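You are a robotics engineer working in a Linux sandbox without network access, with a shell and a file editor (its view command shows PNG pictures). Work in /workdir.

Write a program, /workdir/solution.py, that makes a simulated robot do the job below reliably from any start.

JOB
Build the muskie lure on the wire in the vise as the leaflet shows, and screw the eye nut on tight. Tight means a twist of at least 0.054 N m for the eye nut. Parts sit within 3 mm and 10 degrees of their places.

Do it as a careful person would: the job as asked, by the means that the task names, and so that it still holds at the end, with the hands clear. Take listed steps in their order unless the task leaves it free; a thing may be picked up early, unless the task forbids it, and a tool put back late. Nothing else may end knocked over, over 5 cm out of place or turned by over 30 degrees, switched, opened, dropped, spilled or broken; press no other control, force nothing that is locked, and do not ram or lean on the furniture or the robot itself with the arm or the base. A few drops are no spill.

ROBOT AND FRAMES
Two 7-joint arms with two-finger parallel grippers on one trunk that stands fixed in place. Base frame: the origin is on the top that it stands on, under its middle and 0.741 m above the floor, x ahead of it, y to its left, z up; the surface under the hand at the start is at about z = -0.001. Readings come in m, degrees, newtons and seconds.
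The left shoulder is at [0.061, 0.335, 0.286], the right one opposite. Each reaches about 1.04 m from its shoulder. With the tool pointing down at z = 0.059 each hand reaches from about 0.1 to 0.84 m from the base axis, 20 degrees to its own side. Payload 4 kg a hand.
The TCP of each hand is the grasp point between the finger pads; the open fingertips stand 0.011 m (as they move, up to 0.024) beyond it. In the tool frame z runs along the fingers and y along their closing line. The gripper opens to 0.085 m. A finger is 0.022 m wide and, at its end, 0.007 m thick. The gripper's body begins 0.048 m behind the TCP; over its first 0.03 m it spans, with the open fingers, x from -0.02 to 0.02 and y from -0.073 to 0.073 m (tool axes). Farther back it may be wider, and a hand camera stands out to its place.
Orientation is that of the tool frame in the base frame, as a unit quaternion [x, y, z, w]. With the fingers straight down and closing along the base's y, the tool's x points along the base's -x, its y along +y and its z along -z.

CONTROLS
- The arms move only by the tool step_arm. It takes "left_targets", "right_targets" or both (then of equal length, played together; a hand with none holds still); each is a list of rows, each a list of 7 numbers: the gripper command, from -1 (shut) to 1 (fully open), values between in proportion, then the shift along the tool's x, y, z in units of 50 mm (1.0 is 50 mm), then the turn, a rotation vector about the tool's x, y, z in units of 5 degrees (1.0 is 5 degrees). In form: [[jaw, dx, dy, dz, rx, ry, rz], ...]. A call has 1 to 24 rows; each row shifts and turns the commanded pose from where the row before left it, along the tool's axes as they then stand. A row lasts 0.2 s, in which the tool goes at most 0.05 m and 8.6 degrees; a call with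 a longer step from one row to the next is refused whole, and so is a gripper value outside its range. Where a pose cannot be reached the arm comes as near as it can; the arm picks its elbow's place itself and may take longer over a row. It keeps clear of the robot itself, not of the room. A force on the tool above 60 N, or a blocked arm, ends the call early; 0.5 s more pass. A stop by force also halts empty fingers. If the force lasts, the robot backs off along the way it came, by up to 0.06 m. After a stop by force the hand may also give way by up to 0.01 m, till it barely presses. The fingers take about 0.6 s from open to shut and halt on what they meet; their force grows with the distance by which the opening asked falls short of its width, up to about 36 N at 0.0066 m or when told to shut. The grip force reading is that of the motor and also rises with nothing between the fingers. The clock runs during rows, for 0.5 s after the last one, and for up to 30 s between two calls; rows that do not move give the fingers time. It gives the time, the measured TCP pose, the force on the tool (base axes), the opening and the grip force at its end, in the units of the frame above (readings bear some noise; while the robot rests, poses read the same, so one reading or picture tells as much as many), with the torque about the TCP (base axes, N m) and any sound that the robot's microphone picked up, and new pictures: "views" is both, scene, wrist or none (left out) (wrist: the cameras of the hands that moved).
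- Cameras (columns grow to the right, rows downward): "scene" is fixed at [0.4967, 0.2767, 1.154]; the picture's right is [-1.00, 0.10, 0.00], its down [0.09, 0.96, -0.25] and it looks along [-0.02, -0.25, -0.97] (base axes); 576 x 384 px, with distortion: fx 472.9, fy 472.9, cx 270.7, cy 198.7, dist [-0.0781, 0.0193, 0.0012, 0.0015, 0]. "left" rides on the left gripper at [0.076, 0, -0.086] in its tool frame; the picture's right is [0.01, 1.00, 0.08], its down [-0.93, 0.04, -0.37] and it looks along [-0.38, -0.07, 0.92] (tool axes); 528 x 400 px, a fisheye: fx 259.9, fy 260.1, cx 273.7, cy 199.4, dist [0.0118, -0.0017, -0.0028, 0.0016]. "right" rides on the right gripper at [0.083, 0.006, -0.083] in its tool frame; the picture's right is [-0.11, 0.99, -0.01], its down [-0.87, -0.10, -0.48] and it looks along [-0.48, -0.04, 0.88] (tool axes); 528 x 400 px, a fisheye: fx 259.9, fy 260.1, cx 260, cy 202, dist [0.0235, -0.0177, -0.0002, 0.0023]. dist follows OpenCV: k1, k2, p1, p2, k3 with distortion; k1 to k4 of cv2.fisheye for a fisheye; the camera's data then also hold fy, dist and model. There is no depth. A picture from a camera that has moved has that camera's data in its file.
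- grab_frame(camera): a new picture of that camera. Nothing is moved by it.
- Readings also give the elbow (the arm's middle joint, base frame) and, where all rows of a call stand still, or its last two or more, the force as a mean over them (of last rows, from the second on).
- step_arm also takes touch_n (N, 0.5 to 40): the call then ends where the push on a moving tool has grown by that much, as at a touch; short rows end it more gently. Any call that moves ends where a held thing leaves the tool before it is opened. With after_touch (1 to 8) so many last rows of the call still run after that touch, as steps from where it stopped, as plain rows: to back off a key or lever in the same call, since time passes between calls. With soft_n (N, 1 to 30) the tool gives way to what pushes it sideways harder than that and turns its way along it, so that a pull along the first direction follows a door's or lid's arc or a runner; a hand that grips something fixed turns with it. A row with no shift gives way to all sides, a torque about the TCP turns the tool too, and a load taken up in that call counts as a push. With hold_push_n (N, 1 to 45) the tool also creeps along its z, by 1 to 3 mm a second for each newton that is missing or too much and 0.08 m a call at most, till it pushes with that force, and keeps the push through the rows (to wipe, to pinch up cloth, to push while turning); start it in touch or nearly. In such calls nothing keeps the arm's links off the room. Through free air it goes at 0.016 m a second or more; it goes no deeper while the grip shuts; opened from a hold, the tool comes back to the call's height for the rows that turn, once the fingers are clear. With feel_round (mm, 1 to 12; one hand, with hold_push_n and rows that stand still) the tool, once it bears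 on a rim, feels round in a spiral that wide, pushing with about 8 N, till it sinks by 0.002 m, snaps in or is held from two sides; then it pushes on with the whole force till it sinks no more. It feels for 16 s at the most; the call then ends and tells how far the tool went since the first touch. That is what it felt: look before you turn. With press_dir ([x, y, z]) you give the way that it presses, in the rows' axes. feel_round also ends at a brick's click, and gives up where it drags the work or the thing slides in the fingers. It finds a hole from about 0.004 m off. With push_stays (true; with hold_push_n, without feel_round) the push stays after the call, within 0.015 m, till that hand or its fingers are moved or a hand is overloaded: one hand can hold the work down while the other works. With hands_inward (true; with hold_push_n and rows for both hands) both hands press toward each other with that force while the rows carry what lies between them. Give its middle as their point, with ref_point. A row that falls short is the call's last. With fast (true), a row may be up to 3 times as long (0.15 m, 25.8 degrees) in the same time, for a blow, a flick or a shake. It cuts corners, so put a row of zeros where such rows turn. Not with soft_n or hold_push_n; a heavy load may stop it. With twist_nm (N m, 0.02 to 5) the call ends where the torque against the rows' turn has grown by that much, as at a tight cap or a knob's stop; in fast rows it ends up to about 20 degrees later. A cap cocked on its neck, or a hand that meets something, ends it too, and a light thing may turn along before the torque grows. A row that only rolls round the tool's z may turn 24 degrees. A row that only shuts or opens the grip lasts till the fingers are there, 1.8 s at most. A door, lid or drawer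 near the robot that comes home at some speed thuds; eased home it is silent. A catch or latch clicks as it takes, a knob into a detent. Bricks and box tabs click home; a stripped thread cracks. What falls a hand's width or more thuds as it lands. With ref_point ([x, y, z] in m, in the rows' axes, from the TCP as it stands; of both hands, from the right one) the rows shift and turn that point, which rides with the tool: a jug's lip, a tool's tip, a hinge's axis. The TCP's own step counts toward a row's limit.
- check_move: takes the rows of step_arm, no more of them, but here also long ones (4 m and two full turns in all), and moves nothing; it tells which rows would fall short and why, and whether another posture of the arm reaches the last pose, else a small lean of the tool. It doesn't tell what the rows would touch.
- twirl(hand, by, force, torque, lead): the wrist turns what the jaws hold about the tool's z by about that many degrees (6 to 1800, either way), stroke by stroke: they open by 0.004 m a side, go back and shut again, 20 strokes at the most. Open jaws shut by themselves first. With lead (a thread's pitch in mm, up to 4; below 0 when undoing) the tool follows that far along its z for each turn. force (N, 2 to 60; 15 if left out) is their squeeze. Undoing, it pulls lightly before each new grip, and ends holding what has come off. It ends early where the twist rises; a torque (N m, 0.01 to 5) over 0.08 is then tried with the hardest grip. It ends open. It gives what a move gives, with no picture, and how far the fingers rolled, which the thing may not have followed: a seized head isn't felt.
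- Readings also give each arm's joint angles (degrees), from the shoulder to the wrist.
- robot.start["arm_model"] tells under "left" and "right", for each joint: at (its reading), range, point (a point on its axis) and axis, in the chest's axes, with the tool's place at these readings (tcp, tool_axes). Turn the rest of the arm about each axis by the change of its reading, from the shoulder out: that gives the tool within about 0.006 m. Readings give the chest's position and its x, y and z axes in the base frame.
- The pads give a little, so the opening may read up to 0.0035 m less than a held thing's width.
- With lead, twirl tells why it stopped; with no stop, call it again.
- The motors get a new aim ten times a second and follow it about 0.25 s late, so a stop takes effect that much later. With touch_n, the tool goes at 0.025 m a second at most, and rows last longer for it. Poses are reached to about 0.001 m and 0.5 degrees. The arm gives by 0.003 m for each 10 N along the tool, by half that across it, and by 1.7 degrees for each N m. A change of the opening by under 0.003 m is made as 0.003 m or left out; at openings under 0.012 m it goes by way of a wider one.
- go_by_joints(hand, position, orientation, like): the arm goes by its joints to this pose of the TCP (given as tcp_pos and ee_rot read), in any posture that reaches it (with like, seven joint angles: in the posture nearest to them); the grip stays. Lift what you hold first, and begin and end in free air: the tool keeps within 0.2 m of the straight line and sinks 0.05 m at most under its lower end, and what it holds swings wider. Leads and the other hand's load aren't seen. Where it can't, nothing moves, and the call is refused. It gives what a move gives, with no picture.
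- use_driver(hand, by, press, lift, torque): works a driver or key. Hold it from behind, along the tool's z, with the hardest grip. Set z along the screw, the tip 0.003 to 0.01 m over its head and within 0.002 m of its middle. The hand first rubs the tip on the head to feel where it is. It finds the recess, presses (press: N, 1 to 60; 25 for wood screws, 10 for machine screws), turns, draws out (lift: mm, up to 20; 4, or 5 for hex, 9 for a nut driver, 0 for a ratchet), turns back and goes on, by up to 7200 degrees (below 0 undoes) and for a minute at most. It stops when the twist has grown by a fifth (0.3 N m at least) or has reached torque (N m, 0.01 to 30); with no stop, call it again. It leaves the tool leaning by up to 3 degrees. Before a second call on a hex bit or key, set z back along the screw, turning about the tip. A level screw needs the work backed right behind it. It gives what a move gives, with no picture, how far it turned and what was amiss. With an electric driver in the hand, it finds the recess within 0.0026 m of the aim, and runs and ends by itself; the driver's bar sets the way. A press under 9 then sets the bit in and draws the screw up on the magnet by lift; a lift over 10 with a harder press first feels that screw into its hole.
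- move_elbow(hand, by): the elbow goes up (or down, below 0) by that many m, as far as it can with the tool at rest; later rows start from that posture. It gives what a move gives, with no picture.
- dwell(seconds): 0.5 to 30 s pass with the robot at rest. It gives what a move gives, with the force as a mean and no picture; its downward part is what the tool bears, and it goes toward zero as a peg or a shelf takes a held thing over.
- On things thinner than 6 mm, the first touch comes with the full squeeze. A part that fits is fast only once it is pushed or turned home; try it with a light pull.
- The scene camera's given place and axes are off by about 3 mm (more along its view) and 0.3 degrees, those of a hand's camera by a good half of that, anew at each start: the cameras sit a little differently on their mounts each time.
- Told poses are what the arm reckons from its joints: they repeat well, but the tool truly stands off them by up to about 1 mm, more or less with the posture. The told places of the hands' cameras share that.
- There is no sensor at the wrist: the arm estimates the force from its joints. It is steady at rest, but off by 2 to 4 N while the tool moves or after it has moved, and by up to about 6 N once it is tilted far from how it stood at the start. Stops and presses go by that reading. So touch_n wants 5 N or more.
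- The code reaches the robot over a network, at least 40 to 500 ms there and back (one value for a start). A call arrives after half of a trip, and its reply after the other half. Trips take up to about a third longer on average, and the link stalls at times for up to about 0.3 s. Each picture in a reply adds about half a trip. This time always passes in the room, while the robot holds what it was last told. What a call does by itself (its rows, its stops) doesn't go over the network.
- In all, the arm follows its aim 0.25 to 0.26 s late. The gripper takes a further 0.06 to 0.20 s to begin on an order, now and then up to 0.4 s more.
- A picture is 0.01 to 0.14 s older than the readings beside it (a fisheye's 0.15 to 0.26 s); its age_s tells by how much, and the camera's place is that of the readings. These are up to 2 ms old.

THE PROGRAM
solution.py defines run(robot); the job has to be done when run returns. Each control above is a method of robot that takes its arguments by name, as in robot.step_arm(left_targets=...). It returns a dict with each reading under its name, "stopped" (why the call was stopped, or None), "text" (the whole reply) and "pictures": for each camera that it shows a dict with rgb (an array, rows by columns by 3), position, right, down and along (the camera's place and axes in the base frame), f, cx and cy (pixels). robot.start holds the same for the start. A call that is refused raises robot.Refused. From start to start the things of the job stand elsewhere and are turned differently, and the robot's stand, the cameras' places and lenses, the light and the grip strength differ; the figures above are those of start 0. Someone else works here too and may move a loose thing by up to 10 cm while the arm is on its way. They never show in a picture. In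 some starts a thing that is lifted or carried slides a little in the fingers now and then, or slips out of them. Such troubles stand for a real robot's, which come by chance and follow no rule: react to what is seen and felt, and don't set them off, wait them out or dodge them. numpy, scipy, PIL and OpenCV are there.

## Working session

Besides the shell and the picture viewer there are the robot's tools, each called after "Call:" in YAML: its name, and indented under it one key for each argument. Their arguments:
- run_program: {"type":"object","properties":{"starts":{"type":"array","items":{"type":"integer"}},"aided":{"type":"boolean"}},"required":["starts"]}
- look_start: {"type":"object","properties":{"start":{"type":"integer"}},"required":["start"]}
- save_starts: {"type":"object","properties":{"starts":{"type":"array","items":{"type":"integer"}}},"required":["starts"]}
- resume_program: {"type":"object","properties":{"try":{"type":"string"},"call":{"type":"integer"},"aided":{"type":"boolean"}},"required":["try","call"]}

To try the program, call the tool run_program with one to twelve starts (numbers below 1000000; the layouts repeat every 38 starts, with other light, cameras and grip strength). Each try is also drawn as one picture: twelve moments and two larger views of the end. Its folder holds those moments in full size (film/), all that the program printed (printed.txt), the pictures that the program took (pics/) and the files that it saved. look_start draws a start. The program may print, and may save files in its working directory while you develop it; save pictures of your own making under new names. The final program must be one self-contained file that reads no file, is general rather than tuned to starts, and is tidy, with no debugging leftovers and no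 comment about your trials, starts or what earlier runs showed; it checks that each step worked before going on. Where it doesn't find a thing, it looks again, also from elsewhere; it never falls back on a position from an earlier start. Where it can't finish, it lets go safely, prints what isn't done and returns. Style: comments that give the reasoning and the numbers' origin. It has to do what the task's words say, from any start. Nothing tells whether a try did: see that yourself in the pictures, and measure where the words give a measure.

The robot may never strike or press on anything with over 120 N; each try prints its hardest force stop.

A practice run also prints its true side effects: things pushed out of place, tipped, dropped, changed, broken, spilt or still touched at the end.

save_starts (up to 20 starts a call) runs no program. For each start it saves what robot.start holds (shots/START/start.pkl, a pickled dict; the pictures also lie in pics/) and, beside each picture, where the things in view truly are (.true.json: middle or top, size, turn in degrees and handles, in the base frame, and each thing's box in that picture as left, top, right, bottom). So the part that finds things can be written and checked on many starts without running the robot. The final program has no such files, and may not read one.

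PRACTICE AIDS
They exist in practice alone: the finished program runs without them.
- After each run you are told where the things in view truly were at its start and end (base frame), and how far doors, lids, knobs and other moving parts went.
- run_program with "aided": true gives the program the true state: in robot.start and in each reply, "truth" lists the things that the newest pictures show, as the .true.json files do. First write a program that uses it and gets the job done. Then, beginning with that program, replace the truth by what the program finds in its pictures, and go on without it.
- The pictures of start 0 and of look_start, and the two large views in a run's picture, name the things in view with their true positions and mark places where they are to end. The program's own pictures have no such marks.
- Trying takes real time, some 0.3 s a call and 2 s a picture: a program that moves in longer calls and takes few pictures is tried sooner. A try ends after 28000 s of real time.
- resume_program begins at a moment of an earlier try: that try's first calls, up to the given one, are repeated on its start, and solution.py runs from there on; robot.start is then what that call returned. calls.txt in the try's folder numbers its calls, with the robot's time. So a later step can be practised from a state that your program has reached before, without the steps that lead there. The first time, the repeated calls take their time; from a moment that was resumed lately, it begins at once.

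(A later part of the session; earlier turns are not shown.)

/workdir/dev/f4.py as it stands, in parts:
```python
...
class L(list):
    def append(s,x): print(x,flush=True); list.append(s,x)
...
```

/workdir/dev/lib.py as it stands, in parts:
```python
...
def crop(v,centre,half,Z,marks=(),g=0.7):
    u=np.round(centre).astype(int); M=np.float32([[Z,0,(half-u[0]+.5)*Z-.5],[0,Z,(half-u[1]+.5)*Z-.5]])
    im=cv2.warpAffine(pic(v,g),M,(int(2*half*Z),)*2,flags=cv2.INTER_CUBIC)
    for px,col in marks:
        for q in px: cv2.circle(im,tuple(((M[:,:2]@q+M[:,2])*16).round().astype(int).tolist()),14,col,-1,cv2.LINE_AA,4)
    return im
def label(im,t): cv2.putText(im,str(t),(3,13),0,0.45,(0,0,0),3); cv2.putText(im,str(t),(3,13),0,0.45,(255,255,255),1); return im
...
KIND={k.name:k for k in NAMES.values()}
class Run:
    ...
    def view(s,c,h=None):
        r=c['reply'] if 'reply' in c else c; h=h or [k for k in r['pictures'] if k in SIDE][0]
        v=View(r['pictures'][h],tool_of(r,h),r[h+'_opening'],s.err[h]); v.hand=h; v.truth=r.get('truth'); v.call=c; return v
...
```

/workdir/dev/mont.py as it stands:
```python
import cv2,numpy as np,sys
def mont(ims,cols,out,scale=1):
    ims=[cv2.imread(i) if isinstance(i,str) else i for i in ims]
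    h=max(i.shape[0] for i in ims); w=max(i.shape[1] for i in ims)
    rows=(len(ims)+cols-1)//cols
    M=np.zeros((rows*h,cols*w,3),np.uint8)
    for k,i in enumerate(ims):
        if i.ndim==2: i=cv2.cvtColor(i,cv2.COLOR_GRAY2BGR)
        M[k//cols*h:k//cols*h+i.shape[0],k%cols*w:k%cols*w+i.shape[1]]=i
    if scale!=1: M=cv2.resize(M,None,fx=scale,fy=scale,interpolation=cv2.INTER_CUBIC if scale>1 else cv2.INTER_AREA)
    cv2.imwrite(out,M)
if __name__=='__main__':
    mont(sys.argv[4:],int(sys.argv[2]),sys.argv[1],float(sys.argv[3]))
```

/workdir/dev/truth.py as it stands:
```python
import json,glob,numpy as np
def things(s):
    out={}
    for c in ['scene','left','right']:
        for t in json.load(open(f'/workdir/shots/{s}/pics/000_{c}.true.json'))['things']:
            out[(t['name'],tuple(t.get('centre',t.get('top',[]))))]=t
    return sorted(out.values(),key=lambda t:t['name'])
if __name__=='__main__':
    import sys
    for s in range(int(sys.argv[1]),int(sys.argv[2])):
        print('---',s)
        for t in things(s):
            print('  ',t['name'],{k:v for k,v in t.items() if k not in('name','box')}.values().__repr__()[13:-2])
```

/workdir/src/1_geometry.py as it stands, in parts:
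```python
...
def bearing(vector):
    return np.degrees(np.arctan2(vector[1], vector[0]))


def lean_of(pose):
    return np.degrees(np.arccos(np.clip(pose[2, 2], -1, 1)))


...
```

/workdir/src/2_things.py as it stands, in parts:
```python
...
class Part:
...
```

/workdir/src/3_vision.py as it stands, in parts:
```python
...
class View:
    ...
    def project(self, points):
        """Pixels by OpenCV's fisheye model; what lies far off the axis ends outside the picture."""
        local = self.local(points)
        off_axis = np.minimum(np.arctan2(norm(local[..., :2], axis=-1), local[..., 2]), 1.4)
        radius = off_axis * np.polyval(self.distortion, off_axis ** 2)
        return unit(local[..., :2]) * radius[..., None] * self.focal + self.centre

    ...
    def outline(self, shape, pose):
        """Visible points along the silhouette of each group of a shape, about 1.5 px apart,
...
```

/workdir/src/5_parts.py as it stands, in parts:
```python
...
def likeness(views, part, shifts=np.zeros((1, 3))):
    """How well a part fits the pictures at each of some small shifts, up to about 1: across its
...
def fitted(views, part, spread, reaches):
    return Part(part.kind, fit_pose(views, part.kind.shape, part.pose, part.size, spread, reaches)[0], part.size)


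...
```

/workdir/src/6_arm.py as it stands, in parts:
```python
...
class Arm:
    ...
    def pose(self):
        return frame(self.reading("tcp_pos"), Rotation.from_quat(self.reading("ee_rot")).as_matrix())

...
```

```bash
cd /workdir; cat src/7_plan.py; cat src/5_parts.py
```

```text
# ---------------------------------------------------------------- planning
STAND_OFF = 0.04   # from here a part shows whole over the fingertips
SWAY = 0.02        # to either side; seen from both, the wire's distance is good to half a millimetre
AWKWARD = 10       # cost of a plan from which a second grip is worth the trouble
TILTS = (0, 12, -12, 25, -25, 35, -35, 44, -44, 53, 57, 61, 70)   # beyond them the hand meets the table


class Bite(NamedTuple):
    """How far a part goes in from the pads' lower side and from their tips, and how much wider
    than it the jaws come down, in millimetres; and how far the hand leans sideways."""
    inside: float
    deep: float
    play: float
    cost: float
    roll: float = 0


FULL_BITE = Bite(11, 11, 7, 0)   # the pads are 22 mm wide
# For tight corners. A negative `inside` counts from the other side; 2.5 mm still hold 10 N.
SMALL_BITES = [Bite(11, 11, 4, 1), Bite(11, 3, 4, 2), Bite(3.5, 11, 4, 2), Bite(-3.5, 11, 4, 2),
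               *(Bite(inside, 2.5, 4, 4 + abs(roll) / 2, roll) for roll in (0, 12, -12) for inside in (2.5, -2.5))]


class Grip(NamedTuple):
    """A way to take a part."""
    arm: Arm
    heading: float   # as for `pointing`, but counted from the heading that is square to the part
    tilt: float
    pinch: int
    bite: Bite
    cost: float = np.inf
    joints: np.ndarray = None   # over the part


class Way(NamedTuple):
    """A way onto the wire: the joint angles over it, the part's yaw and where it is let go."""
    cost: float
    joints: np.ndarray
    yaw: float
    height: float


def cheapest(plans):
    return min(plans, key=lambda plan: plan.cost, default=None)


def grasp_of(part, grip):
    """The tool's pose on a part. The part goes as deep between the pads as the bite asks and
    as their lowest corner leaves room for."""
    square = np.cross(part.pose[:3, 2] + (0.01, 0, 0), UP)
    if part.kind.is_flat:
        square = part.pose[:3, part.across().argmax()]
    tool = frame(part.pinch(grip.pinch)) @ pointing(bearing(square) + 90 + grip.heading, grip.tilt)
    tool = tool @ turn("x", grip.bite.roll)
    steep = np.sqrt(abs(tool[2, 0:3:2]) + 1e-6)   # the steeper edge can keep the wider margin
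    room = (tool[2, 3] - part.bottom - part.ledge(grip.pinch)) / MM
    inside, deep = MM * np.clip(room / steep.sum() / steep, 1.5, np.abs(grip.bite[:2]))
    side = np.sign(grip.bite.inside) * (1 if grip.tilt >= 0 else -1)
    across = apply(inv(tool), part.points)[:, 1]
    return tool @ shift(side * (11 * MM - inside), (across.min() + across.max()) / 2, deep - fingertip(part.width))


def span_of(part, tool, bite=FULL_BITE, pinch=0):
    """The opening with which the jaws pass a part."""
    return min((part.width if part.ledge(pinch) else np.ptp(part.points @ tool[:3, 1])) + bite.play * MM, OPEN)


def skew_of(part, tool, pinch=0):
    """Degrees between the closing line and the lines along which a part can be squeezed."""
    return np.degrees(np.arccos(min(norm(tool[:3, 1] @ part.pose[:3, :3] * np.floor(part.across(pinch))), 1)))


def squeezed(part, tool, pinch):
    """A part in the tool frame once the pads have centred it and turned it to suit them."""
    across, part = part.across(pinch), part.moved_by(inv(tool))
    taken = part.pose[:3, :3] @ unit(part.pose[1, :3] * across)
    swing = Rotation.from_quat([*np.cross(taken, (0, 1, 0)), 1 + taken[1]]).as_matrix()
    return part.moved_by(frame(part.pinch(pinch) * (1, 0, 1), swing) @ frame(-part.pinch(pinch)))


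def upright_tilt(held):
    """The tool's tilt at which a held part stands upright."""
    return np.degrees(np.arctan2(held.pose[0, 2], -held.pose[2, 2]))


def layings(held):
    """The cost, the part's lean and the tool's tilt for each rest to which a swing about the closing
    line can bring a held part. On its head or its edge it is of no use, and would have to be taken again."""
    tilts = np.arange(min(TILTS) - 5, max(TILTS) + 2)
    ups = (pointing(0, tilts) @ held.pose)[:, 2, :3].clip(-1, 1)
    for lean in held.kind.rests:
        misfits = abs(np.degrees(np.arccos(ups[:, 2])) - lean) + 50 * abs(ups[:, 1]) * (held.kind is NUT)
        tilt, useless = tilts[misfits.argmin()], lean == 180 or (lean and held.kind in PROPELLERS)
        if misfits.min() < 25 and tilts[0] < tilt < tilts[-1]:
            yield 20 * bool(useless) + ((tilt - 8) / 50) ** 4, lean, tilt


def holding_at(held, place, yaw):
    """The tool's pose that has a held part upright with its lower mouth at a place."""
    return frame(place) @ turn("z", yaw) @ inv(held.pose)


class Planner(Scene):
    """Chooses the arm, the grip and the way for each part, by trying them all on the boxes."""

    def __init__(self, robot):
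        super().__init__(robot)
        self.misses = []   # grasps that did not work, and are tried again only for want of others

    def way_in(self, grasp):
        """Poses from over the loose things to a grasp."""
        near = grasp @ shift(z=-STAND_OFF)
        return [shift(z=max(self.bench.table + OVER_PARTS + 0.05 - near[2, 3], 0.02)) @ near, near, grasp]

    def rated(self, part, grip, obstacles):
        """The grip with its cost and joint angles. The pads may touch what the part lies on."""
        grasp = grasp_of(part, grip)
        hand = np.vstack([hand_boxes(span_of(part, grasp, grip.bite, grip.pinch)), finger_boxes(part.width)[:2]])
        lifted = [shift(z=0.12) @ grasp] * (grip.bite is FULL_BITE)   # from a tight corner, it may back out
        over_surface = shift(z=1.5 * MM + max(self.bench.depth_of(part.points, 5 * MM), 0))
        cost, joints = grip.arm.reach(self.way_in(over_surface @ grasp) + lifted, hand, obstacles)
        cost += grip.bite.cost + 2 * (grip.pinch > 0) + part.ledge(grip.pinch) / MM
        # Upright pads turn a part that lies askew into line, but the corners of tilted ones shove it away.
        skew = skew_of(part, grasp, grip.pinch)
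        cost += skew / (1 if part.is_on_edge else 6) + abs(grip.tilt) / 8 * (skew > 20)
        cost += 4 * sum(are_close(grasp, miss, 0.015, 20) for miss in self.misses)
        return grip._replace(cost=cost, joints=joints)

    def grips(self, part, but, pinch=0, bite=FULL_BITE, step=15, tilts=TILTS):
        """All grips of one style with which a part can be taken and lifted."""
        for arm in self.arms.values():
            obstacles = arm.obstacles(but=but)
            for heading, tilt in itertools.product(range(0, 360, step), tilts):
                grip = self.rated(part, Grip(arm, heading, tilt, pinch, bite), obstacles)
                if grip.joints is not None:
                    yield grip

    def any_grip(self, part):
        """The safest grip for merely moving a part, or None. One that has to be turned over needs
        a tilted grip, or the hand could not swing far enough to lay it down."""
        def with_swing(grip):
            laying = min(layings(squeezed(part, grasp_of(part, grip), grip.pinch)), default=[100])
            return grip._replace(cost=grip.cost + abs(grip.tilt) / 25 + laying[0])

        best = None
        for pinch, bite in itertools.product(range(len(part.kind.pinches)), [FULL_BITE, *SMALL_BITES]):
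            if best is None or best.cost > bite.cost + 2 * (pinch > 0) + 3:
                grips = self.grips(part, part, pinch, bite, tilts=TILTS if bite.inside > 0 else range(-12, 13, 3))
                best = cheapest([*map(with_swing, grips), *[best] * bool(best)])
        return best

    def ways(self, arm, held, but=None):
        """All ways to put a held part onto the wire. It is led down as far as the hand can go."""
        obstacles, hand = arm.obstacles(but=but), hand_boxes(span_of(held, np.eye(4)))
        tip, seat = self.bench.tip, self.place_of(len(self.stack)).pose
        falls = np.minimum((0.002, 0.018, 0.035, 0.05, 0.09, 0.13), max(tip[2] - 0.008 - seat[2, 3], 0))
        for yaw in bearing(seat[:3, 0]) + np.arange(0, 360, 180 if held.kind in PROPELLERS else 15):
            for fall in np.unique(falls):
                poses = [holding_at(held, (*tip[:2], z), yaw)
                         for z in np.linspace(tip[2] + 0.025, seat[2, 3] + fall, 3)]
                sways = [poses[0] @ shift(y=y) for y in (0, -SWAY, SWAY)] * (held.kind is NUT)
                cost, joints = arm.reach([*sways, *poses, poses[-1] @ shift(z=-STAND_OFF)], hand, obstacles)
                if joints is not None:
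                    yield Way(cost + (fall / 0.04) ** 2, joints, yaw, seat[2, 3] + fall)
                    if cost < 3:
                        break

    def best_grip(self, part, known_ways):
        """The grip that does best on the table, on the way and at the wire, or None. The ways
        at the wire depend only on how the part is turned in the hand, so they are kept."""
        plans = []
        for grip in [] if part.is_propped or part.is_on_edge else self.grips(part, part):
            grasp = grasp_of(part, grip)
            held = squeezed(part, grasp, grip.pinch)
            tilt = upright_tilt(held)
            if skew_of(part, grasp) < 20 and abs(tilt) < 95:
                key = grip.arm, round(tilt / 3), grip.heading % 180 * part.kind.is_flat
                if key not in known_ways:
                    known_ways[key] = list(self.ways(grip.arm, held, but=part))
                off = abs(tilt - part.kind.best_tilt) / 25
                cost = grip.cost + (4 * off ** 2 if part.kind is NUT else off)
                plans += [grip._replace(cost=cost + way.cost + 2 * way_cost(grip.joints, way.joints))
                          for way in known_ways[key]]
        return min(plans, key=lambda grip: grip.cost + way_cost(grip.arm.joints, grip.joints) / 2, default=None)

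    def blade_grip(self, propeller, goal):
        """A grip whose jaws pass a blade of a propeller on the wire and stand in line with `goal`,
        and the stand-in for that blade on which it is reckoned; or None, None. Only the pads' upper
        corner takes it, two thirds of the way out, which keeps them off the parts above."""
        bite = Bite(-5, 4, (span_of(propeller, goal.pose) - span_of(goal, goal.pose)) / MM + FULL_BITE.play, 0)
        blades = [goal.moved_by(frame(end * goal.kind.length / 3 * goal.model[:3, 0])) for end in (1, -1)]
        return min(((grip, blade) for blade in blades for grip in self.grips(blade, propeller, bite=bite, step=180)),
                   key=lambda plan: plan[0].cost + plan[0].arm.parked, default=(None, None))

    def is_shut_in_later(self, part):
        """Whether the lure, as it will stand at this part's turn, overhangs it or leaves no easy grip."""
        lure = [self.place_of(number) for number in range(LURE.index(part.kind))]
        if not lure or norm(part.middle[:2] - self.bench.tip[:2]) > 0.1:
            return False
        column = np.array([shift(z=z) @ part.hull for z in np.arange(0, 0.25, 0.01)])
        if gap(column, np.array([other.hull for other in lure])) < 3 * MM:
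            return True
        stack, self.stack = self.stack, lure
        easy = any(grip.cost < AWKWARD / 2 for grip in self.grips(part, part))
        self.stack = stack
        return not easy

    def free_spots(self):
        """Places with a hand's room round them, the handiest for both arms first. The table ends
        0.23 m before the vise and 0.75 m beside it, and tins stand in its back corner."""
        obstacles, chosen = self.obstacles()[1:], []
        spots = apply(self.bench.middle, lattice(np.arange(-0.11, 0.3, 0.02), np.arange(-0.5, 0.5, 0.02), [0]))
        for spot in sorted(spots.reshape(-1, 3), key=lambda spot: norm(spot[:2] - (0.42, 0))):
            if (len(chosen) < 5 and all(norm(spot - other) > 0.12 for other in chosen)
                    and gap(frame(spot) @ box(20, 20, (0, 200))[None], obstacles) > 0.045):
                chosen.append(spot)
        return chosen

    def plan_setting_down(self, arm):
        """The held part where it is best laid for its next grip, and the joint angles over that."""
        held, known_ways, plans = arm.held, {}, []
        obstacles, hand = arm.obstacles(), hand_boxes(arm.opening + 0.008)
        is_next = held.kind is LURE[len(self.stack)]
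        for spot in self.free_spots():
            for strain, lean, tilt in layings(held):
                onward, lying = None, held.moved_by(pointing(0, tilt))
                tipping = (lean - lean_of(lying.pose)) * unit(np.cross(UP, lying.pose[:3, 2]))
                for heading in range(0, 360, 30):
                    there = lying.moved_by(turn("z", heading) @ moved(np.eye(4), (0, 0, 0, *tipping)))
                    there = there.moved_by(frame(spot - (*there.middle[:2], there.bottom)))
                    tool = there.pose @ inv(held.pose)
                    # Pads that reach lower than the part let it fall the last few millimetres.
                    tool = shift(z=np.clip(spot[2] - heights_of(tool @ hand)[0].min(), 0, 0.015) + 2 * MM) @ tool
                    cost, joints = arm.reach([shift(z=0.13) @ tool, *self.way_in(tool)], hand, obstacles)
                    if joints is not None:
                        if onward is None or held.kind.is_flat or lean:
                            grip = is_next and self.best_grip(there, known_ways)
                            onward = grip.cost if grip else 50 * is_next + held.kind.rests.index(lean) * 4
                        plans.append((2 * onward + strain + cost + way_cost(arm.joints, joints), there, tool, joints))
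            if any(plan[0] < 2 * AWKWARD for plan in plans):
                break
        if not plans:
            raise Trouble(f"there is no place to lay the {held.kind.name} down")
        return min(plans, key=lambda plan: plan[0])[1:]


# ---------------------------------------------------------------- finding the parts
# By `likeness`, parts rate 0.5 to 0.9 from near by, and knots, bolts and shadows stay under 0.45.
# From farther off the two overlap between these bounds.
LIKE_ENOUGH, DOUBTFUL = 0.45, (0.28, 0.55)


def lattice(*lines):
    return np.stack(np.meshgrid(*lines, indexing="ij"), axis=-1)


def bore_shows(view, part, shifts):
    """From -1 to 1: whether a mouth of the bore that faces the camera is darker than its lip."""
    facing = part.pose[:3, 2] @ unit(view.eye - part.pose[:3, 3])
    mouth = apply(part.model @ shift(z=part.kind.height * (facing > 0)), lathe((4.5, 0), (0.5, 0))[::3])
    lip, hole = np.hsplit(sample(view.tints, view.project(mouth + shifts[:, None]))[..., 2], 2)
    return facing ** 4 * np.clip((lip - hole) / FAINT - 1, -1, 1).mean(axis=1)


def likeness(views, part, shifts=np.zeros((1, 3))):
    """How well a part fits the pictures at each of some small shifts, up to about 1: across its
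    outline the tint has to change towards the part's own, and there has to be an edge."""
    total, count = np.zeros(len(shifts)), 8   # a speck of a few pixels proves little
    tint = part.kind.tint
    trust = min(1.2 * norm(tint), 0.6)   # pale metal takes on the tint of what it mirrors
    for view, (group, inward) in itertools.product(views, zip(part.kind.shape, (1, -1))):
        points, _, normals = view.outline([group], part.model)
        if len(points):
            pixels = view.project(points + shifts[:, None])
            reach = inward * normals * np.clip(1.2 * MM * view.focal[0] / norm(points[0] - view.eye), 1.5, 2.5)
            across, along = (sample(view.tints, pixels - step) - sample(view.tints, pixels + step)
                             for step in (reach, reach[:, ::-1] * (1, -1)))
            towards = across[..., :2] @ unit(tint) / (norm(across[..., :2], axis=-1) + norm(tint) / 5)
            edge = across ** 2 @ (4, 4, 1) / ((across ** 2 + 4 * along ** 2) @ (4, 4, 1) + FAINT ** 2)
            total += (trust * towards + (1 - trust) * edge).sum(axis=1)
            total += 0.15 * len(points) * bore_shows(view, part, shifts)
            count += len(points)
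    return total / count


def likeliest(fits):
    return max(fits, key=lambda fit: fit[0], default=(0, None))


def fitted(views, part, spread, reaches):
    return Part(part.kind, fit_pose(views, part.kind.shape, part.pose, part.size, spread, reaches)[0], part.size)


def resting(kind, lean, size, place):
    """A part lying with its middle over a place, at all yaws that look different."""
    yaws = 1 if lean % 180 == 0 and not kind.is_flat else 180 if kind.reversible and lean % 90 == 0 else 360
    tipped = turn("x" if kind in PROPELLERS else "y", lean)
    for yaw in range(0, yaws, 15 if kind.length < 0.04 else 8):
        part = Part(kind, turn("z", yaw) @ tipped @ shift(z=-size * kind.height / 2), size)
        yield part.moved_by(frame(place - part.bottom * UP))


def polish(views, bench, part):
    """Likeness and part after fitting the outline. By a step, a part may lean on its edge."""
    level = fitted(views, part, (1.5, 1.5, 0, 0, 0, 6, 2), (3, 2, 2))
    fits = [(likeness(views, level)[0] - 0.15 * (bench.depth_of(level.points, 5 * MM) > 5 * MM), level)]
    if bench.is_by_step(part.points):
        for reaches in (4, 3), (3, 2):
            part = fitted(views, part, (2, 2, 2, 12, 12, 6, 1), reaches)
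            part = part.moved_by(shift(z=bench.depth_of(part.points, MM)))
        part = fitted(views, part, (1.5, 1.5, 0, 0, 0, 3, 1), (2, 2))
        fits.append((likeness(views, part)[0] - 0.02, part))   # more freedom always fits a little better
    return likeliest(fits)


def match(views, bench, kind, place):
    """Likeness and part for the best fit near a place, in the four nearest views that show it."""
    line = np.arange(-1, 1.01, 0.1) * max(0.015, kind.length / 3)
    place, fits = bench.ground(place), []
    shifts = bench.ground(place + lattice(line, line, [0]).reshape(-1, 3)) - place
    views = sorted((view for view in views if bench.shows(view, place[None])[0]),
                   key=lambda view: norm(view.eye - place))[:4]
    for lean in kind.rests:
        rough = []
        for part in resting(kind, lean, bench.size, place):
            scores = likeness(views, part, shifts)
            rough.append((scores.max(), part.moved_by(frame(shifts[scores.argmax()]))))
        score, part = polish(views, bench, likeliest(rough)[1])
        fits.append((score - 0.02 * kind.rests.index(lean), part))   # in doubt, it lies the usual way
    return likeliest(fits)


class Map:
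    """The views laid flat on the table, in cells of 2 mm: from its front edge, a quarter of a metre
    before the vise, to `back` behind the vise and `aside` beside it."""

    def __init__(self, views, bench, back, aside):
        self.views, self.bench, self.layers = views, bench, []
        cells = lattice(np.arange(-0.25, back, 0.002), np.arange(-aside, aside, 0.002), [0])
        self.places = bench.ground(apply(bench.middle, cells[:, :, 0]))
        lifted = self.places + 6 * MM * UP   # about the middle of the small parts
        for view in views:
            weight = np.float32(bench.shows(view, lifted) / norm(lifted - view.eye, axis=-1) ** 5)
            if weight.any():
                pixels = np.float32(view.project(lifted))
                tints = sample(view.tints, pixels)[..., :2]
                self.layers.append((view, pixels, tints - np.median(tints[weight > 0], axis=0), weight))

    def suspects(self, kind, known, count=7):
        """Small patches that have more of a part's tint than what is round them."""
        total, weights = 0, 1.0
        for view, pixels, tints, weight in self.layers:
            taken = cv2.dilate(view.cover(part.points for part in known), np.ones((5, 5)))
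            weight = weight * (1 - sample(taken, pixels))
            total, weights = total + weight * (tints @ np.float32(kind.tint)), weights + weight
        disc = cv2.getStructuringElement(cv2.MORPH_ELLIPSE, (21, 21) if kind.width > 20 else (13, 13))
        excess = cv2.morphologyEx(cv2.GaussianBlur(total / weights, (0, 0), 0.7), cv2.MORPH_TOPHAT, disc)
        excess = cv2.GaussianBlur(excess, (0, 0), kind.length / 0.008)
        peaks = excess == cv2.dilate(excess, np.ones((9, 9)))
        return self.places[peaks][np.argsort(-excess[peaks])[:count]]

    def candidates(self, kind, known):
        """Likeness and part for each fit away from the `known` parts, the likeliest first."""
        fits = [match(self.views, self.bench, kind, place) for place in self.suspects(kind, known)]
        hulls = [inv(grown(other.hull, 2 * MM)) for other in known]
        return sorted((fit for fit in fits if all(abs(apply(hull, fit[1].middle)).max() > 1 for hull in hulls)),
                      key=lambda fit: -fit[0])


def fit_in_hand(views, held):
    """The share of its outline that fits, and a held part as it now sits in the tool frame. It is
    free to slide between the pads, and a propeller's hub or the nut's eye also to roll. The pads hide
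    most of the outline, so an end that faces the camera is fitted along with it."""
    pivot = frame(held.pinch(), held.pose[:3, :3])
    sight = unit(apply(inv(views[-1].tool), views[-1].eye) - held.middle)
    facing = held.pose[:3, 2] @ sight
    shape = held.kind.shape + held.kind.face(facing > 0) * int(abs(facing) > 0.6)
    length = sum(len(view.outline(shape, view.tool @ held.model)[0]) for view in views)
    axis, rolls, turns = "z", (0,), (0, 0, 0)
    if held.kind in PROPELLERS:
        rolls, turns = (0, 4, -4, 8, -8), (2.5, 0, 2.5)
    elif held.kind is NUT:
        axis, rolls, turns = "x", (0, 5, -5, 10, -10, 15, -15), (4, 2, 4)

    def fit(slide, roll):
        start = frame(MM * slide * np.cross(sight, (0, 1, 0))) @ pivot @ turn(axis, roll)

        def part_at(by):
            return held.moved_by(moved(start, by) @ inv(pivot))

        by, share = fit_outlines(lambda by: [(view, shape, view.tool @ part_at(by).model) for view in views],
                                 (1.2, 0.4, 1.2, *turns), (5, 4, 3, 2))
        # It mostly stays as it was taken, and a short outline finds edges in any background.
        return share - (abs(slide) / 100 + abs(roll) / 1000) * (1 + 80 / (1 + length)), part_at(by)

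    return likeliest(fit(slide, roll) for slide in (0, 2, -2, 4, -4, 7, -7, 10, -10) for roll in rolls)


def fit_lure(views, bench, stack):
    """The share of their outlines that fits, and how far the vise and the parts on its wire are
    seen from where they were thought to be."""
    sights = []
    for view in views:
        for part in sorted(stack, key=lambda part: norm(part.middle - view.eye)):
            sights.append((view, part.kind.shape, part.model))
            view = view.without(part)
        sights.append((view, VISE_SHAPE, scaled(bench.vise, bench.size)))
    by, share = fit_outlines(lambda by: [(view, shape, frame(MM * by) @ model) for view, shape, model in sights],
                             (1.2, 1.2, 1.5), (6, 4, 3, 2))
    return share, MM * by


def fit_on_wire(views, part, others):
    """How plainly a part shows in its place on the wire, and the part at the yaw that it has there."""
    for other in others:
        views = [view.without(other) if other.pose[2, 3] > part.pose[2, 3] else view for view in views]
    shifts = MM * lattice((-1, 0, 1), (-1, 0, 1), (-2, 0, 2)).reshape(-1, 3)
    part = max((part.spun(yaw) for yaw in range(0, 180 if part.kind.is_flat else 1, 5)),
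               key=lambda spun: likeness(views, spun, shifts).max())
    pose, _, share = fit_pose(views, part.kind.shape + part.kind.face(upper=True), part.pose, part.size,
                              (1, 1, 1, 0, 0, 4, 0), (5, 3, 2))
    score = (2 * share + likeness(views, Part(part.kind, pose, part.size))[0]) / 3
    return score, part.spun(turn_between(part.pose, pose)[2])
```

```bash
cd /workdir; for s in 2003 2010 2023 2024; do echo == $s; cat runs/039_start$s/printed.txt | tail -20; done; cat dev/s1.py dev/w1.py; cat dev/lib.py | head -80
```

```text
== 2003
survey 144 size 0.929 table -0.0063 vise [ 0.3989 -0.0265] 12.4 []
191 green l 61  c3
259 coppe l 44  c8
324 brass l 44  c4
397 spott r -44  c3
458 brass l 0  c5
517 red h r 12  c2
580 steel l 25  c2
At 637 s: the eye nut is not where it was seen.
At 998 s: the eye nut is not to be seen.
1098 eye n l 35  c6
   sunk 2.2
  1555 stroke {'stopped': 'the grip shut on nothing'}
1594 rolled 2485 ['S', 2, 'S', 1, 'S']
The lure is built and its eye nut is tight.
== 2010
survey 84 size 1.065 table -0.0099 vise [ 0.4186 -0.0992] 175.1 []
137 green l 57  c4
   sunk 3.0
226 coppe r -12 (1, 11, 11) c12
  236 pick {'stopped': 'stopped in row 1 (right hand): the held thing left the tool; the commanded pose is now the measur
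At 236 s: the jaws are shut without the copper propeller.
At 316 s: the copper propeller is not where it was seen.
402 coppe l -44  c8
  420 refused it found no way there; nothing moved [ 63   8   4 127 -87  -5 -72]
  420 refused it found no way there; nothing moved [ 67  11   2 121 -99 -20 -80]
481 brass r 61  c4
532 spott r 53  c3
588 brass l 25  c3
643 red h r 0  c2
690 steel r 25  c2
750 eye n l 35  c4
   sunk 2.9
  1122 stroke {'stopped': 'the grip shut on nothing'}
1158 rolled 2228 ['S', 1, 'S', 1, 'S']
The lure is built and its eye nut is tight.
== 2023
survey 100 size 1.019 table -0.0037 vise [0.2952 0.1081] 77.1 []
149 green r 53  c5
224 coppe l 53  c5
297 brass r 35  c5
348 spott r -12  c4
404 brass l 25  c4
465 red h r 25  c3
  481 hover {'stopped': 'stopped (right hand): the held thing left the tool; the commanded pose is now the measured one', 
At 481 s: the right arm was stopped: stopped (right hand): the held thing left the tool; the commanded pose is now the measured one.
574 red h r -35  c9
At 602 s: the red head does not sit squarely in the jaws.
   laid, lean 107
729 red h r -35  c6
At 788 s: the steel propeller is not where it was seen.
865 steel l 12  c3
917 eye n l 57  c9
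   sunk 2.5
  1263 stroke {'stopped': 'the grip shut on nothing'}
1311 rolled 1946 ['S', 0, 'S', 2, 'S']
The lure is built and its eye nut is tight.
== 2024
163 steel l -12 (1, -3.5, 11) c13
At 177 s: the jaws are shut without the steel propeller.
281 steel l -12 (1, -3.5, 11) c14
   laid, lean 0
345 green r 57  c4
414 coppe r 35  c9
490 brass l 57  c4
546 spott l 44  c4
627 brass r 35  c4
  648 refused it found no way there; nothing moved [ 29  -8  -7 139  69  28 -92]
  648 refused it found no way there; nothing moved [  36   -4   -7  130   57   44 -101]
704 red h l 25  c2
770 steel r 12  c3
850 eye n l 0 (1, -3.5, 11) c8
   laid, lean 103
922 eye n l 44  c4
   sunk 3.6
  1320 stroke {'stopped': 'the grip shut on nothing'}
1374 rolled 2097 ['S', 2, 'S', 0, 'S']
The lure is built and its eye nut is tight.
exec(open("/workdir/dev/lib.py").read())
R=Run(sys.argv[1]); t0,t1=map(float,sys.argv[2:4])
for c in R.calls:
    r=c['reply']
    if t0<=r['time']<=t1:
        h=c['args'].get('hand') or [k for k in SIDE if k+'_targets' in c['args']][0]
        T=tool_of(r,h)
        tr=[(round(t['yaw'],1),round(t['tilt'],1),np.round(t['centre'],4).tolist()) for t in r.get('truth',[]) if sys.argv[4] in t['name']] if r.get('pictures') else ''
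        print(c['n'],r['time'],c['who'].split('/')[-1],c['control'][:4],np.array(r[h+'_tcp_pos']),'y%.0f'%bearing(T[:3,1]),'t%.0f'%(180-lean_of(T)),r[h+'_opening'],r[h+'_grip_force'],r[h+'_contact_force'],(r['stopped'] or '')[:40],tr)
exec(open("/workdir/dev/lib.py").read())
R=Run(sys.argv[1]); t0,t1=map(float,sys.argv[2:4]); ims=[]
for c in R.calls:
    r=c['reply']
    if t0<=r['time']<=t1:
        h=c['args'].get('hand') or [k for k in SIDE if k+'_targets' in c['args']][0]; T=tool_of(r,h)
        if len(sys.argv)>4: print(c['n'],r['time'],c['who'].split('/')[-1],T[:3,3],r[h+'_opening'],r[h+'_contact_force'],'PIC' if r.get('pictures') else '')
        if r.get('pictures'):
            v=R.view(c); nx=R.calls[c['n']]
            if h in c['held'] and h in nx['held']:
                k=KIND[c['held'][h][0]]; before=Part(k,T@c['held'][h][1],R.bench.size); after=Part(k,T@nx['held'][h][1],R.bench.size)
                t=min((t for t in r['truth'] if NAMES.get(t['name']) is k),key=lambda t:norm(t['centre']-after.middle),default=None)
                tip=apply(scaled(nx['vise'],R.bench.size),(0,0,.211))
                print(c['n'],r['time'],'tilt %.0f'%upright_tilt(Part(k,nx['held'][h][1],1)),'true',t and (t['centre'],t['tilt']),'before',before.middle,'%.1f'%lean_of(before.pose),'after',after.middle,'%.1f'%lean_of(after.pose),'tip',tip)
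                ims.append(label(crop(v,v.project((after.middle+tip)/2),110,2.2,[(v.outline(k.shape,after.model)[1][::2],(0,255,0)),(v.project(tip[None]),(0,0,255))]),c['n']))
            else: ims.append(label(pic(v),c['n']))
mont(ims,min(len(ims),3),'/workdir/view/a.png')
import os; os.environ["OMP_NUM_THREADS"]=os.environ["OPENBLAS_NUM_THREADS"]="1"
import glob,pickle,json,sys,time,os
for f in sorted(glob.glob('/workdir/src/[0-9]_*.py')): exec(compile(open(f).read(),f,'exec'))
from mont import mont
from truth import things
import cam as _cam
def tool_of(rep,h): return frame(rep[h+'_tcp_pos'],Rotation.from_quat(rep[h+'_ee_rot']).as_matrix())
def start(s): return pickle.load(open(f'/workdir/shots/{s}/start.pkl','rb'))
def views_of(rep,err=None):
    return [View(rep['pictures'][h],tool_of(rep,h),rep[h+'_opening'],np.eye(4) if err is None else err[h]) for h in SIDE if h in rep.get('pictures',{})]
class SceneView(View):
    def __init__(s,p):
        View.__init__(s,p,np.eye(4),0.08,np.eye(4)); s.c=_cam.Cam(p); s.clear=np.ones(s.rgb.shape[:2],np.float32)
    def project(s,P): return s.c.project(P)
def pic(v,g=0.7):
    im=v.rgb/max(np.percentile(v.rgb,97),1)*0.9
    return (255*np.clip(im,0,1)**g).astype(np.uint8)[...,::-1].copy()
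def crop(v,centre,half,Z,marks=(),g=0.7):
    u=np.round(centre).astype(int); M=np.float32([[Z,0,(half-u[0]+.5)*Z-.5],[0,Z,(half-u[1]+.5)*Z-.5]])
    im=cv2.warpAffine(pic(v,g),M,(int(2*half*Z),)*2,flags=cv2.INTER_CUBIC)
    for px,col in marks:
        for q in px: cv2.circle(im,tuple(((M[:,:2]@q+M[:,2])*16).round().astype(int).tolist()),14,col,-1,cv2.LINE_AA,4)
    return im
def label(im,t): cv2.putText(im,str(t),(3,13),0,0.45,(0,0,0),3); cv2.putText(im,str(t),(3,13),0,0.45,(255,255,255),1); return im
np.set_printoptions(suppress=True,linewidth=160,precision=4)
def oldviews(run,err=None):
    out=[]; last=None
    for t,r in pickle.load(open(glob.glob(f'/workdir/runs/{run}*/log.pkl')[0],'rb')):
        if 'left_tcp_pos' in r: last=r
        for h in SIDE:
            if h in r.get('pictures',{}):
                v=View(r['pictures'][h],tool_of(last,h),last[h+'_opening'],np.eye(4) if err is None else err[h]); v.hand=h; v.truth=r.get('truth'); out.append(v)
    return out
def yaw_of(T): return np.degrees(np.arctan2(T[1,0],T[0,0]))
def draw_bench(v,b):
    im=pic(v)
    for S,T in [(VISE_SHAPE,scaled(b.vise,b.size))]+[(BOARD_SHAPE,scaled(x,b.size)) for x in b.boards]+[(LEAFLET_SHAPE,b.leaflet)]:
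        for q in v.outline(S,T)[1]: cv2.circle(im,tuple(q.round().astype(int).tolist()),1,(0,0,255),-1)
    for q in v.project(apply(b.wall,[(0,y,0) for y in np.linspace(-.7,.7,100)])):
        if abs(q).max()<1e4: cv2.circle(im,tuple(q.round().astype(int).tolist()),2,(0,255,0),-1)
    return im
exec(open('/workdir/dev/aid.py').read())
KIND={k.name:k for k in NAMES.values()}
class Run:
    def __init__(s,name):
        s.dir=glob.glob(f'/workdir/runs/{name}')[0]; s.calls=[]; s.notes=[]
        with open(s.dir+'/log.pkl','rb') as f:
            while True:
                try: t,x=pickle.load(f)
                except EOFError: break
                if t=='call': x['n']=len(s.calls)+1; s.calls.append(x)
                elif t=='start': s.start=x
                elif t=='bench': s.info=x; s.bench=Bench.__new__(Bench); s.bench.__dict__=x['bench']; s.err=x['err']
                else: s.notes.append((len(s.calls),t,x))
    def view(s,c,h=None):
        r=c['reply'] if 'reply' in c else c; h=h or [k for k in r['pictures'] if k in SIDE][0]
        v=View(r['pictures'][h],tool_of(r,h),r[h+'_opening'],s.err[h]); v.hand=h; v.truth=r.get('truth'); v.call=c; return v
    def shots(s,who=''): return [c for c in s.calls if c['reply'].get('pictures') and who in c['who']]
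    def survey(s): return [s.view(s.start,h) for h in SIDE]+[s.view(c) for c in s.shots('survey') if 'measure_wire' not in c['who']]
    def show(s,t0,t1):
        for c in s.calls:
            r=c['reply']
            if t0<=r['time']<=t1:
                h=c['args'].get('hand') or [k for k in SIDE if k+'_targets' in c['args']][0]
                print(c['n'],r['time'],c['who'].split('/')[-1],c['control'][:4],np.array(r[h+'_tcp_pos']),r[h+'_opening'],r[h+'_grip_force'],r[h+'_contact_force'],(r['stopped'] or '')[:60],'PIC' if r.get('pictures') else '')
SURVEYS=sorted([os.path.basename(d) for d in glob.glob('/workdir/runs/02[1-4]_start*')],key=lambda n:int(n.split('start')[1])%38)
def true_table_size(T):
    T=[t for t in T if t['name'] in NAMES and t['tilt']<3]; z0=min(t['foot_top_z'][0] for t in T)
    H={'green bead':14,'brass bead':11,'small copper propeller':12,'large steel propeller':12,'spotted lure body':70,'lure head':30}; A=[];b=[]
    for t in T:
        f=t['foot_top_z'][0]-z0; f=0 if f<.005 else 10 if f<.012 else 14; h=H[t['name']]
        A+=[(1,f),(1,f+h),(1,f+h/2),(0,h)]; b+=[*t['foot_top_z'],t['centre'][2],t['size'][2]]
    z,s=np.linalg.lstsq(np.array(A,float),np.array(b),rcond=None)[0]; return z,s*1000
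def pmap(f,xs):
    from multiprocessing import Pool
    cv2.setNumThreads(1)
    with Pool(2) as p: return p.map(f,xs,1)
def cal(n,with_views=True):
    d=pickle.load(open('/workdir/dev/cal/%d.pkl'%n,'rb')); b=Bench.__new__(Bench); b.__dict__=d['bench']; V=[]
    for h,p,T,o in d['views'] if with_views else []: v=View(p,T,o,d['err'][h]); v.hand=h; V.append(v)
```

```bash
cd /workdir/dev; python3 s1.py 039_start2003 600 1110 nut | awk '{ if ($0 ~ /\[\(/) print }' | cut -c1-220 | head -70; cat rec.py | head -70
```

```text
334 601.9 hover step [ 0.3954 -0.0278  0.2409] y-78 t25 0.0117 28.8 [1.5, 1.1, -0.2]  [(139.0, 103, [0.158, -0.152, -0.001])]
349 617.5 thread step [ 0.3815 -0.0308  0.2348] y-74 t25 0.0195 0.0 [-0.3, 0.4, -1.2]  [(139.0, 103, [0.158, -0.152, -0.001])]
356 634.1 approach step [ 0.192  -0.1145  0.1389] y138 t57 0.0265 0.0 [1.4, -0.2, 3.8]  [(139.0, 103, [0.158, -0.152, -0.001])]
358 637.1 approach step [ 0.1915 -0.1135  0.0372] y139 t57 0.0265 0.1 [1.9, 0.6, 5.1]  [(139.0, 103, [0.158, -0.152, -0.001])]
364 650.2 look_from step [0.6205 0.1564 0.2652] y-110 t15 0.0265 0.0 [2.4, 1.3, 0.6]  [(139.0, 103, [0.158, -0.152, -0.001])]
366 653.7 look_from step [0.4355 0.1292 0.2648] y-130 t15 0.0265 0.0 [1.9, 1.2, -0.1]  [(139.0, 103, [0.158, -0.152, -0.001])]
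368 657.6 look_from step [0.273  0.1033 0.2652] y-170 t15 0.0265 0.0 [0.7, 0.4, 2.6]  [(139.0, 103, [0.158, -0.152, -0.001])]
370 661.6 look_from step [0.1278 0.0396 0.2655] y130 t15 0.0265 0.1 [1.3, -0.1, 1.3]  [(139.0, 103, [0.158, -0.152, -0.001])]
376 679.3 look_from step [ 0.1797 -0.1896  0.2609] y90 t15 0.0351 0.1 [-0.6, 0.3, -2.7]  [(139.0, 103, [0.158, -0.152, -0.001])]
378 682.6 look_from step [ 0.363  -0.1801  0.2617] y50 t15 0.0351 0.0 [-0.7, -0.9, -0.9]  [(139.0, 103, [0.158, -0.152, -0.001])]
380 686.2 look_from step [ 0.544  -0.1483  0.2613] y30 t15 0.0351 0.0 [-1.2, -0.3, -0.2]  [(139.0, 103, [0.158, -0.152, -0.001])]
382 690.5 look_from step [ 0.704  -0.1111  0.2619] y-10 t15 0.0351 0.0 [-1.4, 0.3, -1.1]  [(139.0, 103, [0.158, -0.152, -0.001])]
385 701.8 look_from step [0.1329 0.049  0.1211] y90 t30 0.0351 0.1 [-0.1, -0.9, -0.7]  [(139.0, 103, [0.158, -0.152, -0.001])]
387 704.8 look_from step [0.1087 0.114  0.1218] y110 t30 0.0351 0.1 [-0.4, -1.2, -0.2]  [(139.0, 103, [0.158, -0.152, -0.001])]
393 719.9 look_from step [ 0.3878 -0.1556  0.1976] y10 t75 0.0351 0.0 [0.2, -2.4, 0.8]  [(139.0, 103, [0.158, -0.152, -0.001])]
399 735.0 look_from step [ 0.5152 -0.1312  0.1848] y30 t60 0.0351 0.0 [-0.4, -3.3, 0.6]  [(139.0, 103, [0.158, -0.152, -0.001])]
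402 741.2 look_from step [ 0.2768 -0.3302  0.2616] y30 t15 0.0351 0.1 [-0.7, -1.5, -0.5]  [(139.0, 103, [0.158, -0.152, -0.001])]
405 747.1 look_from step [ 0.6321 -0.249   0.2615] y-10 t15 0.0351 0.0 [-1.6, -0.9, 0.8]  [(139.0, 103, [0.158, -0.152, -0.001])]
409 757.9 look_from step [0.8634 0.0927 0.2548] y-110 t30 0.0265 0.0 [0.1, 1.3, 0.6]  [(139.0, 103, [0.158, -0.152, -0.001])]
412 763.5 look_from step [0.6361 0.3788 0.2651] y-130 t15 0.0265 0.1 [0.6, 0.8, 1.0]  [(139.0, 103, [0.158, -0.152, -0.001])]
414 767.7 look_from step [0.3379 0.2719 0.2652] y-170 t15 0.0265 0.1 [2.5, 0.1, 2.3]  [(139.0, 103, [0.158, -0.152, -0.001])]
417 775.2 look_from step [0.0183 0.1423 0.2653] y30 t15 0.0265 0.2 [1.0, -0.7, -0.6]  [(139.0, 103, [0.158, -0.152, -0.001])]
421 782.5 look_from step [-0.039  -0.1553  0.2651] y70 t15 0.0265 0.0 [-0.5, 0.3, 0.8]  [(139.0, 103, [0.158, -0.152, -0.001])]
430 815.9 look_from step [-0.1306  0.1911  0.1217] y70 t30 0.0351 0.1 [-1.6, -1.2, -0.4]  [(139.0, 103, [0.158, -0.152, -0.001])]
432 818.9 look_from step [-0.1121  0.2404  0.1215] y50 t30 0.0351 0.1 [-1.7, -0.6, 0.5]  [(139.0, 103, [0.158, -0.152, -0.001])]
434 823.6 look_from step [-0.1395  0.2472  0.1215] y70 t30 0.0351 0.1 [-0.6, -1.7, 0.2]  [(139.0, 103, [0.158, -0.152, -0.001])]
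436 826.5 look_from step [-0.1607  0.1993  0.1213] y90 t30 0.0351 0.0 [-0.2, -0.5, -1.6]  [(139.0, 103, [0.158, -0.152, -0.001])]
444 848.7 look_from step [ 0.3879 -0.1554  0.1975] y10 t75 0.0351 0.0 [-1.3, -0.8, 0.8]  [(139.0, 103, [0.158, -0.152, -0.001])]
450 863.5 look_from step [ 0.5154 -0.1308  0.1846] y30 t60 0.0351 0.0 [-1.0, -1.9, 0.0]  [(139.0, 103, [0.158, -0.152, -0.001])]
452 868.4 look_from step [ 0.2529 -0.0878  0.2613] y70 t15 0.0351 0.1 [0.0, 0.5, -1.3]  [(139.0, 103, [0.158, -0.152, -0.001])]
457 886.0 look_from step [-0.2356 -0.196   0.2612] y70 t15 0.0351 0.1 [-0.4, -0.7, -1.2]  [(139.0, 103, [0.158, -0.152, -0.001])]
465 932.1 look_from step [0.8828 0.4463 0.2546] y-90 t30 0.0265 0.0 [0.1, 1.7, -0.3]  [(139.0, 103, [0.158, -0.152, -0.001])]
468 939.0 look_from step [0.4525 0.4096 0.2656] y-70 t15 0.0265 0.1 [1.6, 0.4, -0.2]  [(139.0, 103, [0.158, -0.152, -0.001])]
470 942.8 look_from step [0.5545 0.0532 0.265 ] y-130 t15 0.0265 0.0 [2.2, 1.1, 1.3]  [(139.0, 103, [0.158, -0.152, -0.001])]
474 983.0 look_from step [0.5202 0.0797 0.1856] y150 t60 0.0265 0.0 [1.0, -0.5, 3.7]  [(139.0, 103, [0.158, -0.152, -0.001])]
480 997.6 look_from step [0.3964 0.1316 0.1855] y170 t60 0.0265 0.1 [2.1, -0.4, 2.0]  [(139.0, 103, [0.158, -0.152, -0.001])]
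484 1008.8 look_from step [0.6202 0.1565 0.2654] y-110 t15 0.0265 0.0 [2.5, 0.6, 0.0]  [(139.0, 103, [0.158, -0.152, -0.001])]
486 1012.3 look_from step [0.4353 0.1297 0.2654] y-130 t15 0.0265 0.1 [0.4, 0.7, 0.2]  [(139.0, 103, [0.158, -0.152, -0.001])]
488 1016.2 look_from step [0.2729 0.1033 0.2652] y-170 t15 0.0265 0.1 [2.4, 0.1, 2.5]  [(139.0, 103, [0.158, -0.152, -0.001])]
494 1031.4 look_from step [ 0.1337 -0.0125  0.2614] y70 t15 0.0351 0.0 [0.0, -0.5, -1.9]  [(139.0, 103, [0.158, -0.152, -0.001])]
496 1035.8 look_from step [ 0.1804 -0.1897  0.2616] y90 t15 0.0351 0.1 [-0.6, 0.0, -0.9]  [(139.0, 103, [0.158, -0.152, -0.001])]
498 1039.1 look_from step [ 0.3625 -0.18    0.2617] y50 t15 0.0351 0.0 [-0.9, -0.4, 0.5]  [(139.0, 103, [0.158, -0.152, -0.001])]
500 1042.7 look_from step [ 0.5439 -0.1478  0.2616] y30 t15 0.0351 0.0 [-0.4, -1.9, -0.8]  [(139.0, 103, [0.158, -0.152, -0.001])]
502 1047.0 look_from step [ 0.7039 -0.1106  0.2617] y-10 t15 0.0351 0.0 [-1.9, -0.7, -1.2]  [(139.0, 103, [0.158, -0.152, -0.001])]
505 1059.3 look_from step [ 0.2603 -0.1606  0.1215] y70 t30 0.0351 0.1 [-1.1, -1.1, -0.8]  [(139.0, 103, [0.158, -0.152, -0.001])]
509 1065.4 look_from step [ 0.21   -0.0723  0.1319] y90 t15 0.0351 0.1 [0.1, -0.2, -1.5]  [(139.0, 103, [0.158, -0.152, -0.001])]
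520 1095.3 approach step [ 0.1795 -0.127   0.1393] y139 t35 0.0265 0.0 [2.0, 0.5, 4.2]  [(139.0, 103, [0.158, -0.152, -0.001])]
522 1098.2 approach step [ 0.1805 -0.1275  0.0529] y138 t35 0.0265 0.1 [0.7, -0.4, 3.0]  [(139.0, 103, [0.158, -0.152, -0.001])]
531 1107.9 pick step [ 0.1661 -0.1441  0.0201] y138 t35 0.0265 0.1 [2.7, 0.3, 2.7]  [(139.0, 103, [0.158, -0.152, -0.001])]
# ---- recorder
_LOG=open('log.pkl','wb')
def note(tag,x): pickle.dump((tag,x),_LOG); _LOG.flush()
_call=Scene.call
Job.wanted=None
_OWN=set(dir(Job))-{'call','build','insist'}
def call(s,control,**k):
    try: r=_call(s,control,**k)
    except s.robot.Refused as e: print('  %.0f refused'%s.readings['time'],str(e)[:60],np.round(k.get('like',[])).astype(int)); raise
    who='/'.join(dict.fromkeys(f.name for f in traceback.extract_stack() if f.name in _OWN))
    note('call',dict(who=who,control=control,args=k,reply=r,held={h:(a.held.kind.name,a.held.pose) for h,a in s.arms.items() if a.held},wanted=s.wanted and (s.wanted.kind.name,s.wanted.pose.copy()),nstack=len(s.stack),loose=[(p.kind.name,p.pose) for p in s.loose],stack=[(p.kind.name,p.pose) for p in s.stack],jaw={h:a.jaw for h,a in s.arms.items()},vise=s.bench and s.bench.vise))
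    odd={a:b for a,b in r.items() if 'out of reach' in a or a in('heard',) or (a=='stopped' and b)}
    if control=='twirl': s.rolled=getattr(s,'rolled',[])+[int(r['fingers rolled'])]+['S']*bool(r['stopped']); odd={} if 'torque asked' in str(odd) else odd
    if odd: print('  %.0f'%r['time'],who.split('/')[-1],str(odd)[:110])
    return r
Scene.call=call
def wrap(name,before=None,after=None):
    f=getattr(Job,name)
    def g(s,*a):
        if before: before(s,*a)
        r=f(s,*a)
        if after: after(s,r,*a)
        return r
    setattr(Job,name,g)
def _surveyed(s,r):
    note('bench',dict(bench=s.bench.__dict__,err={h:a.mount_error for h,a in s.arms.items()}))
    print('survey %.0f'%s.readings['time'],'size %.3f table %.4f'%(s.bench.size,s.bench.table),'vise',s.bench.vise[:2,3].round(4),'%.1f'%bearing(s.bench.vise[:3,0]),[k.name for k in s.missing()])
wrap('survey',lambda s:note('start',s.robot.start),_surveyed)
wrap('approach',lambda s,p,g:setattr(s,'wanted',p),lambda s,r,p,g:r or print('  replan',p.kind.name))
wrap('pick',lambda s,p,g:print('%.0f'%s.readings['time'],p.kind.name[:5],g.arm.hand[0],g.tilt,'' if g.bite is FULL_BITE and not g.pinch else (g.pinch,*g.bite[:2]),'c%.0f'%g.cost))
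wrap('set_down',None,lambda s,r,a:print('   laid, lean %.0f'%lean_of(s.loose[-1].pose)))
wrap('tighten',None,lambda s,r:print('%.0f'%s.readings['time'],'rolled',sum(x for x in s.rolled if x!='S'),s.rolled[-5:]))
def _aimed(s,tip,arm,views):
    k=(tip[2]-(arm.pose@arm.held.pose)[2,3])*1e3
    if k>-8: print('   sunk %.1f'%k)
wrap('take_aim',None,_aimed)
wrap('blade_grip',None,lambda s,r,p,g:print('   askew %.0f'%s.askew(s.stack.index(p)),r[0] and r[0].tilt))
```

```bash
cd /workdir/dev; cat > x1.py <<'EOF'
exec(open("/workdir/dev/lib.py").read())
R=Run('039_start2003'); ims=[]
for n in (356,358,520,522):
    c=R.calls[n-1]; v=R.view(c)
    p=Part(KIND[c['wanted'][0]],c['wanted'][1],R.bench.size)
    nx=R.calls[n]; q=Part(p.kind,nx['wanted'][1],p.size)
    t=[t for t in c['reply']['truth'] if 'nut' in t['name']][0]
    print(n,t['centre'],t['yaw'],p.middle,bearing(p.pose[:3,2]),lean_of(p.pose),q.middle,bearing(q.pose[:3,2]),lean_of(q.pose),likeness([v],p),likeness([v],q))
    if n in(358,522):
        vs=[R.view(R.calls[n-3]),v]
        seen=fitted(vs,p,(2,2,1.5,0,0,6,1),(6,4,3,2)); print(likeness([v],seen),seen.middle); q=seen
    ims.append(label(crop(v,v.project(p.middle),50,5,[(v.outline(p.kind.shape,q.model)[1][::2],(0,255,0))]),n))
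mont(ims,2,'/workdir/view/a.png')
EOF
python3 x1.py; grep -n "FITS" ../src/3_vision.py
```

```text
356 [0.158, -0.152, -0.001] 139.0 [ 0.1578 -0.1518 -0.0013] 47.74317402484069 103.0 [ 0.1576 -0.1518 -0.0015] 48.64774178729585 103.0 [0.3704] [0.3754]
358 [0.158, -0.152, -0.001] 139.0 [ 0.1576 -0.1518 -0.0015] 48.64774178729585 103.0 [ 0.1576 -0.1518 -0.0015] 48.64774178729585 103.0 [0.2912] [0.2912]
[0.3095] [ 0.1574 -0.1522 -0.0014]
520 [0.158, -0.152, -0.001] 139.0 [ 0.1577 -0.1515 -0.0013] 48.953430766586614 103.0 [ 0.1584 -0.1515 -0.0012] 48.31406271158384 103.0 [0.7415] [0.7412]
522 [0.158, -0.152, -0.001] 139.0 [ 0.1584 -0.1515 -0.0012] 48.31406271158384 103.0 [ 0.1584 -0.1517 -0.0012] 47.83318735187532 103.0 [0.799] [0.7981]
[0.7981] [ 0.1584 -0.1517 -0.0012]
125:FITS = 0.35     # share of an outline that has to find edges; one that lies right has twice that
```

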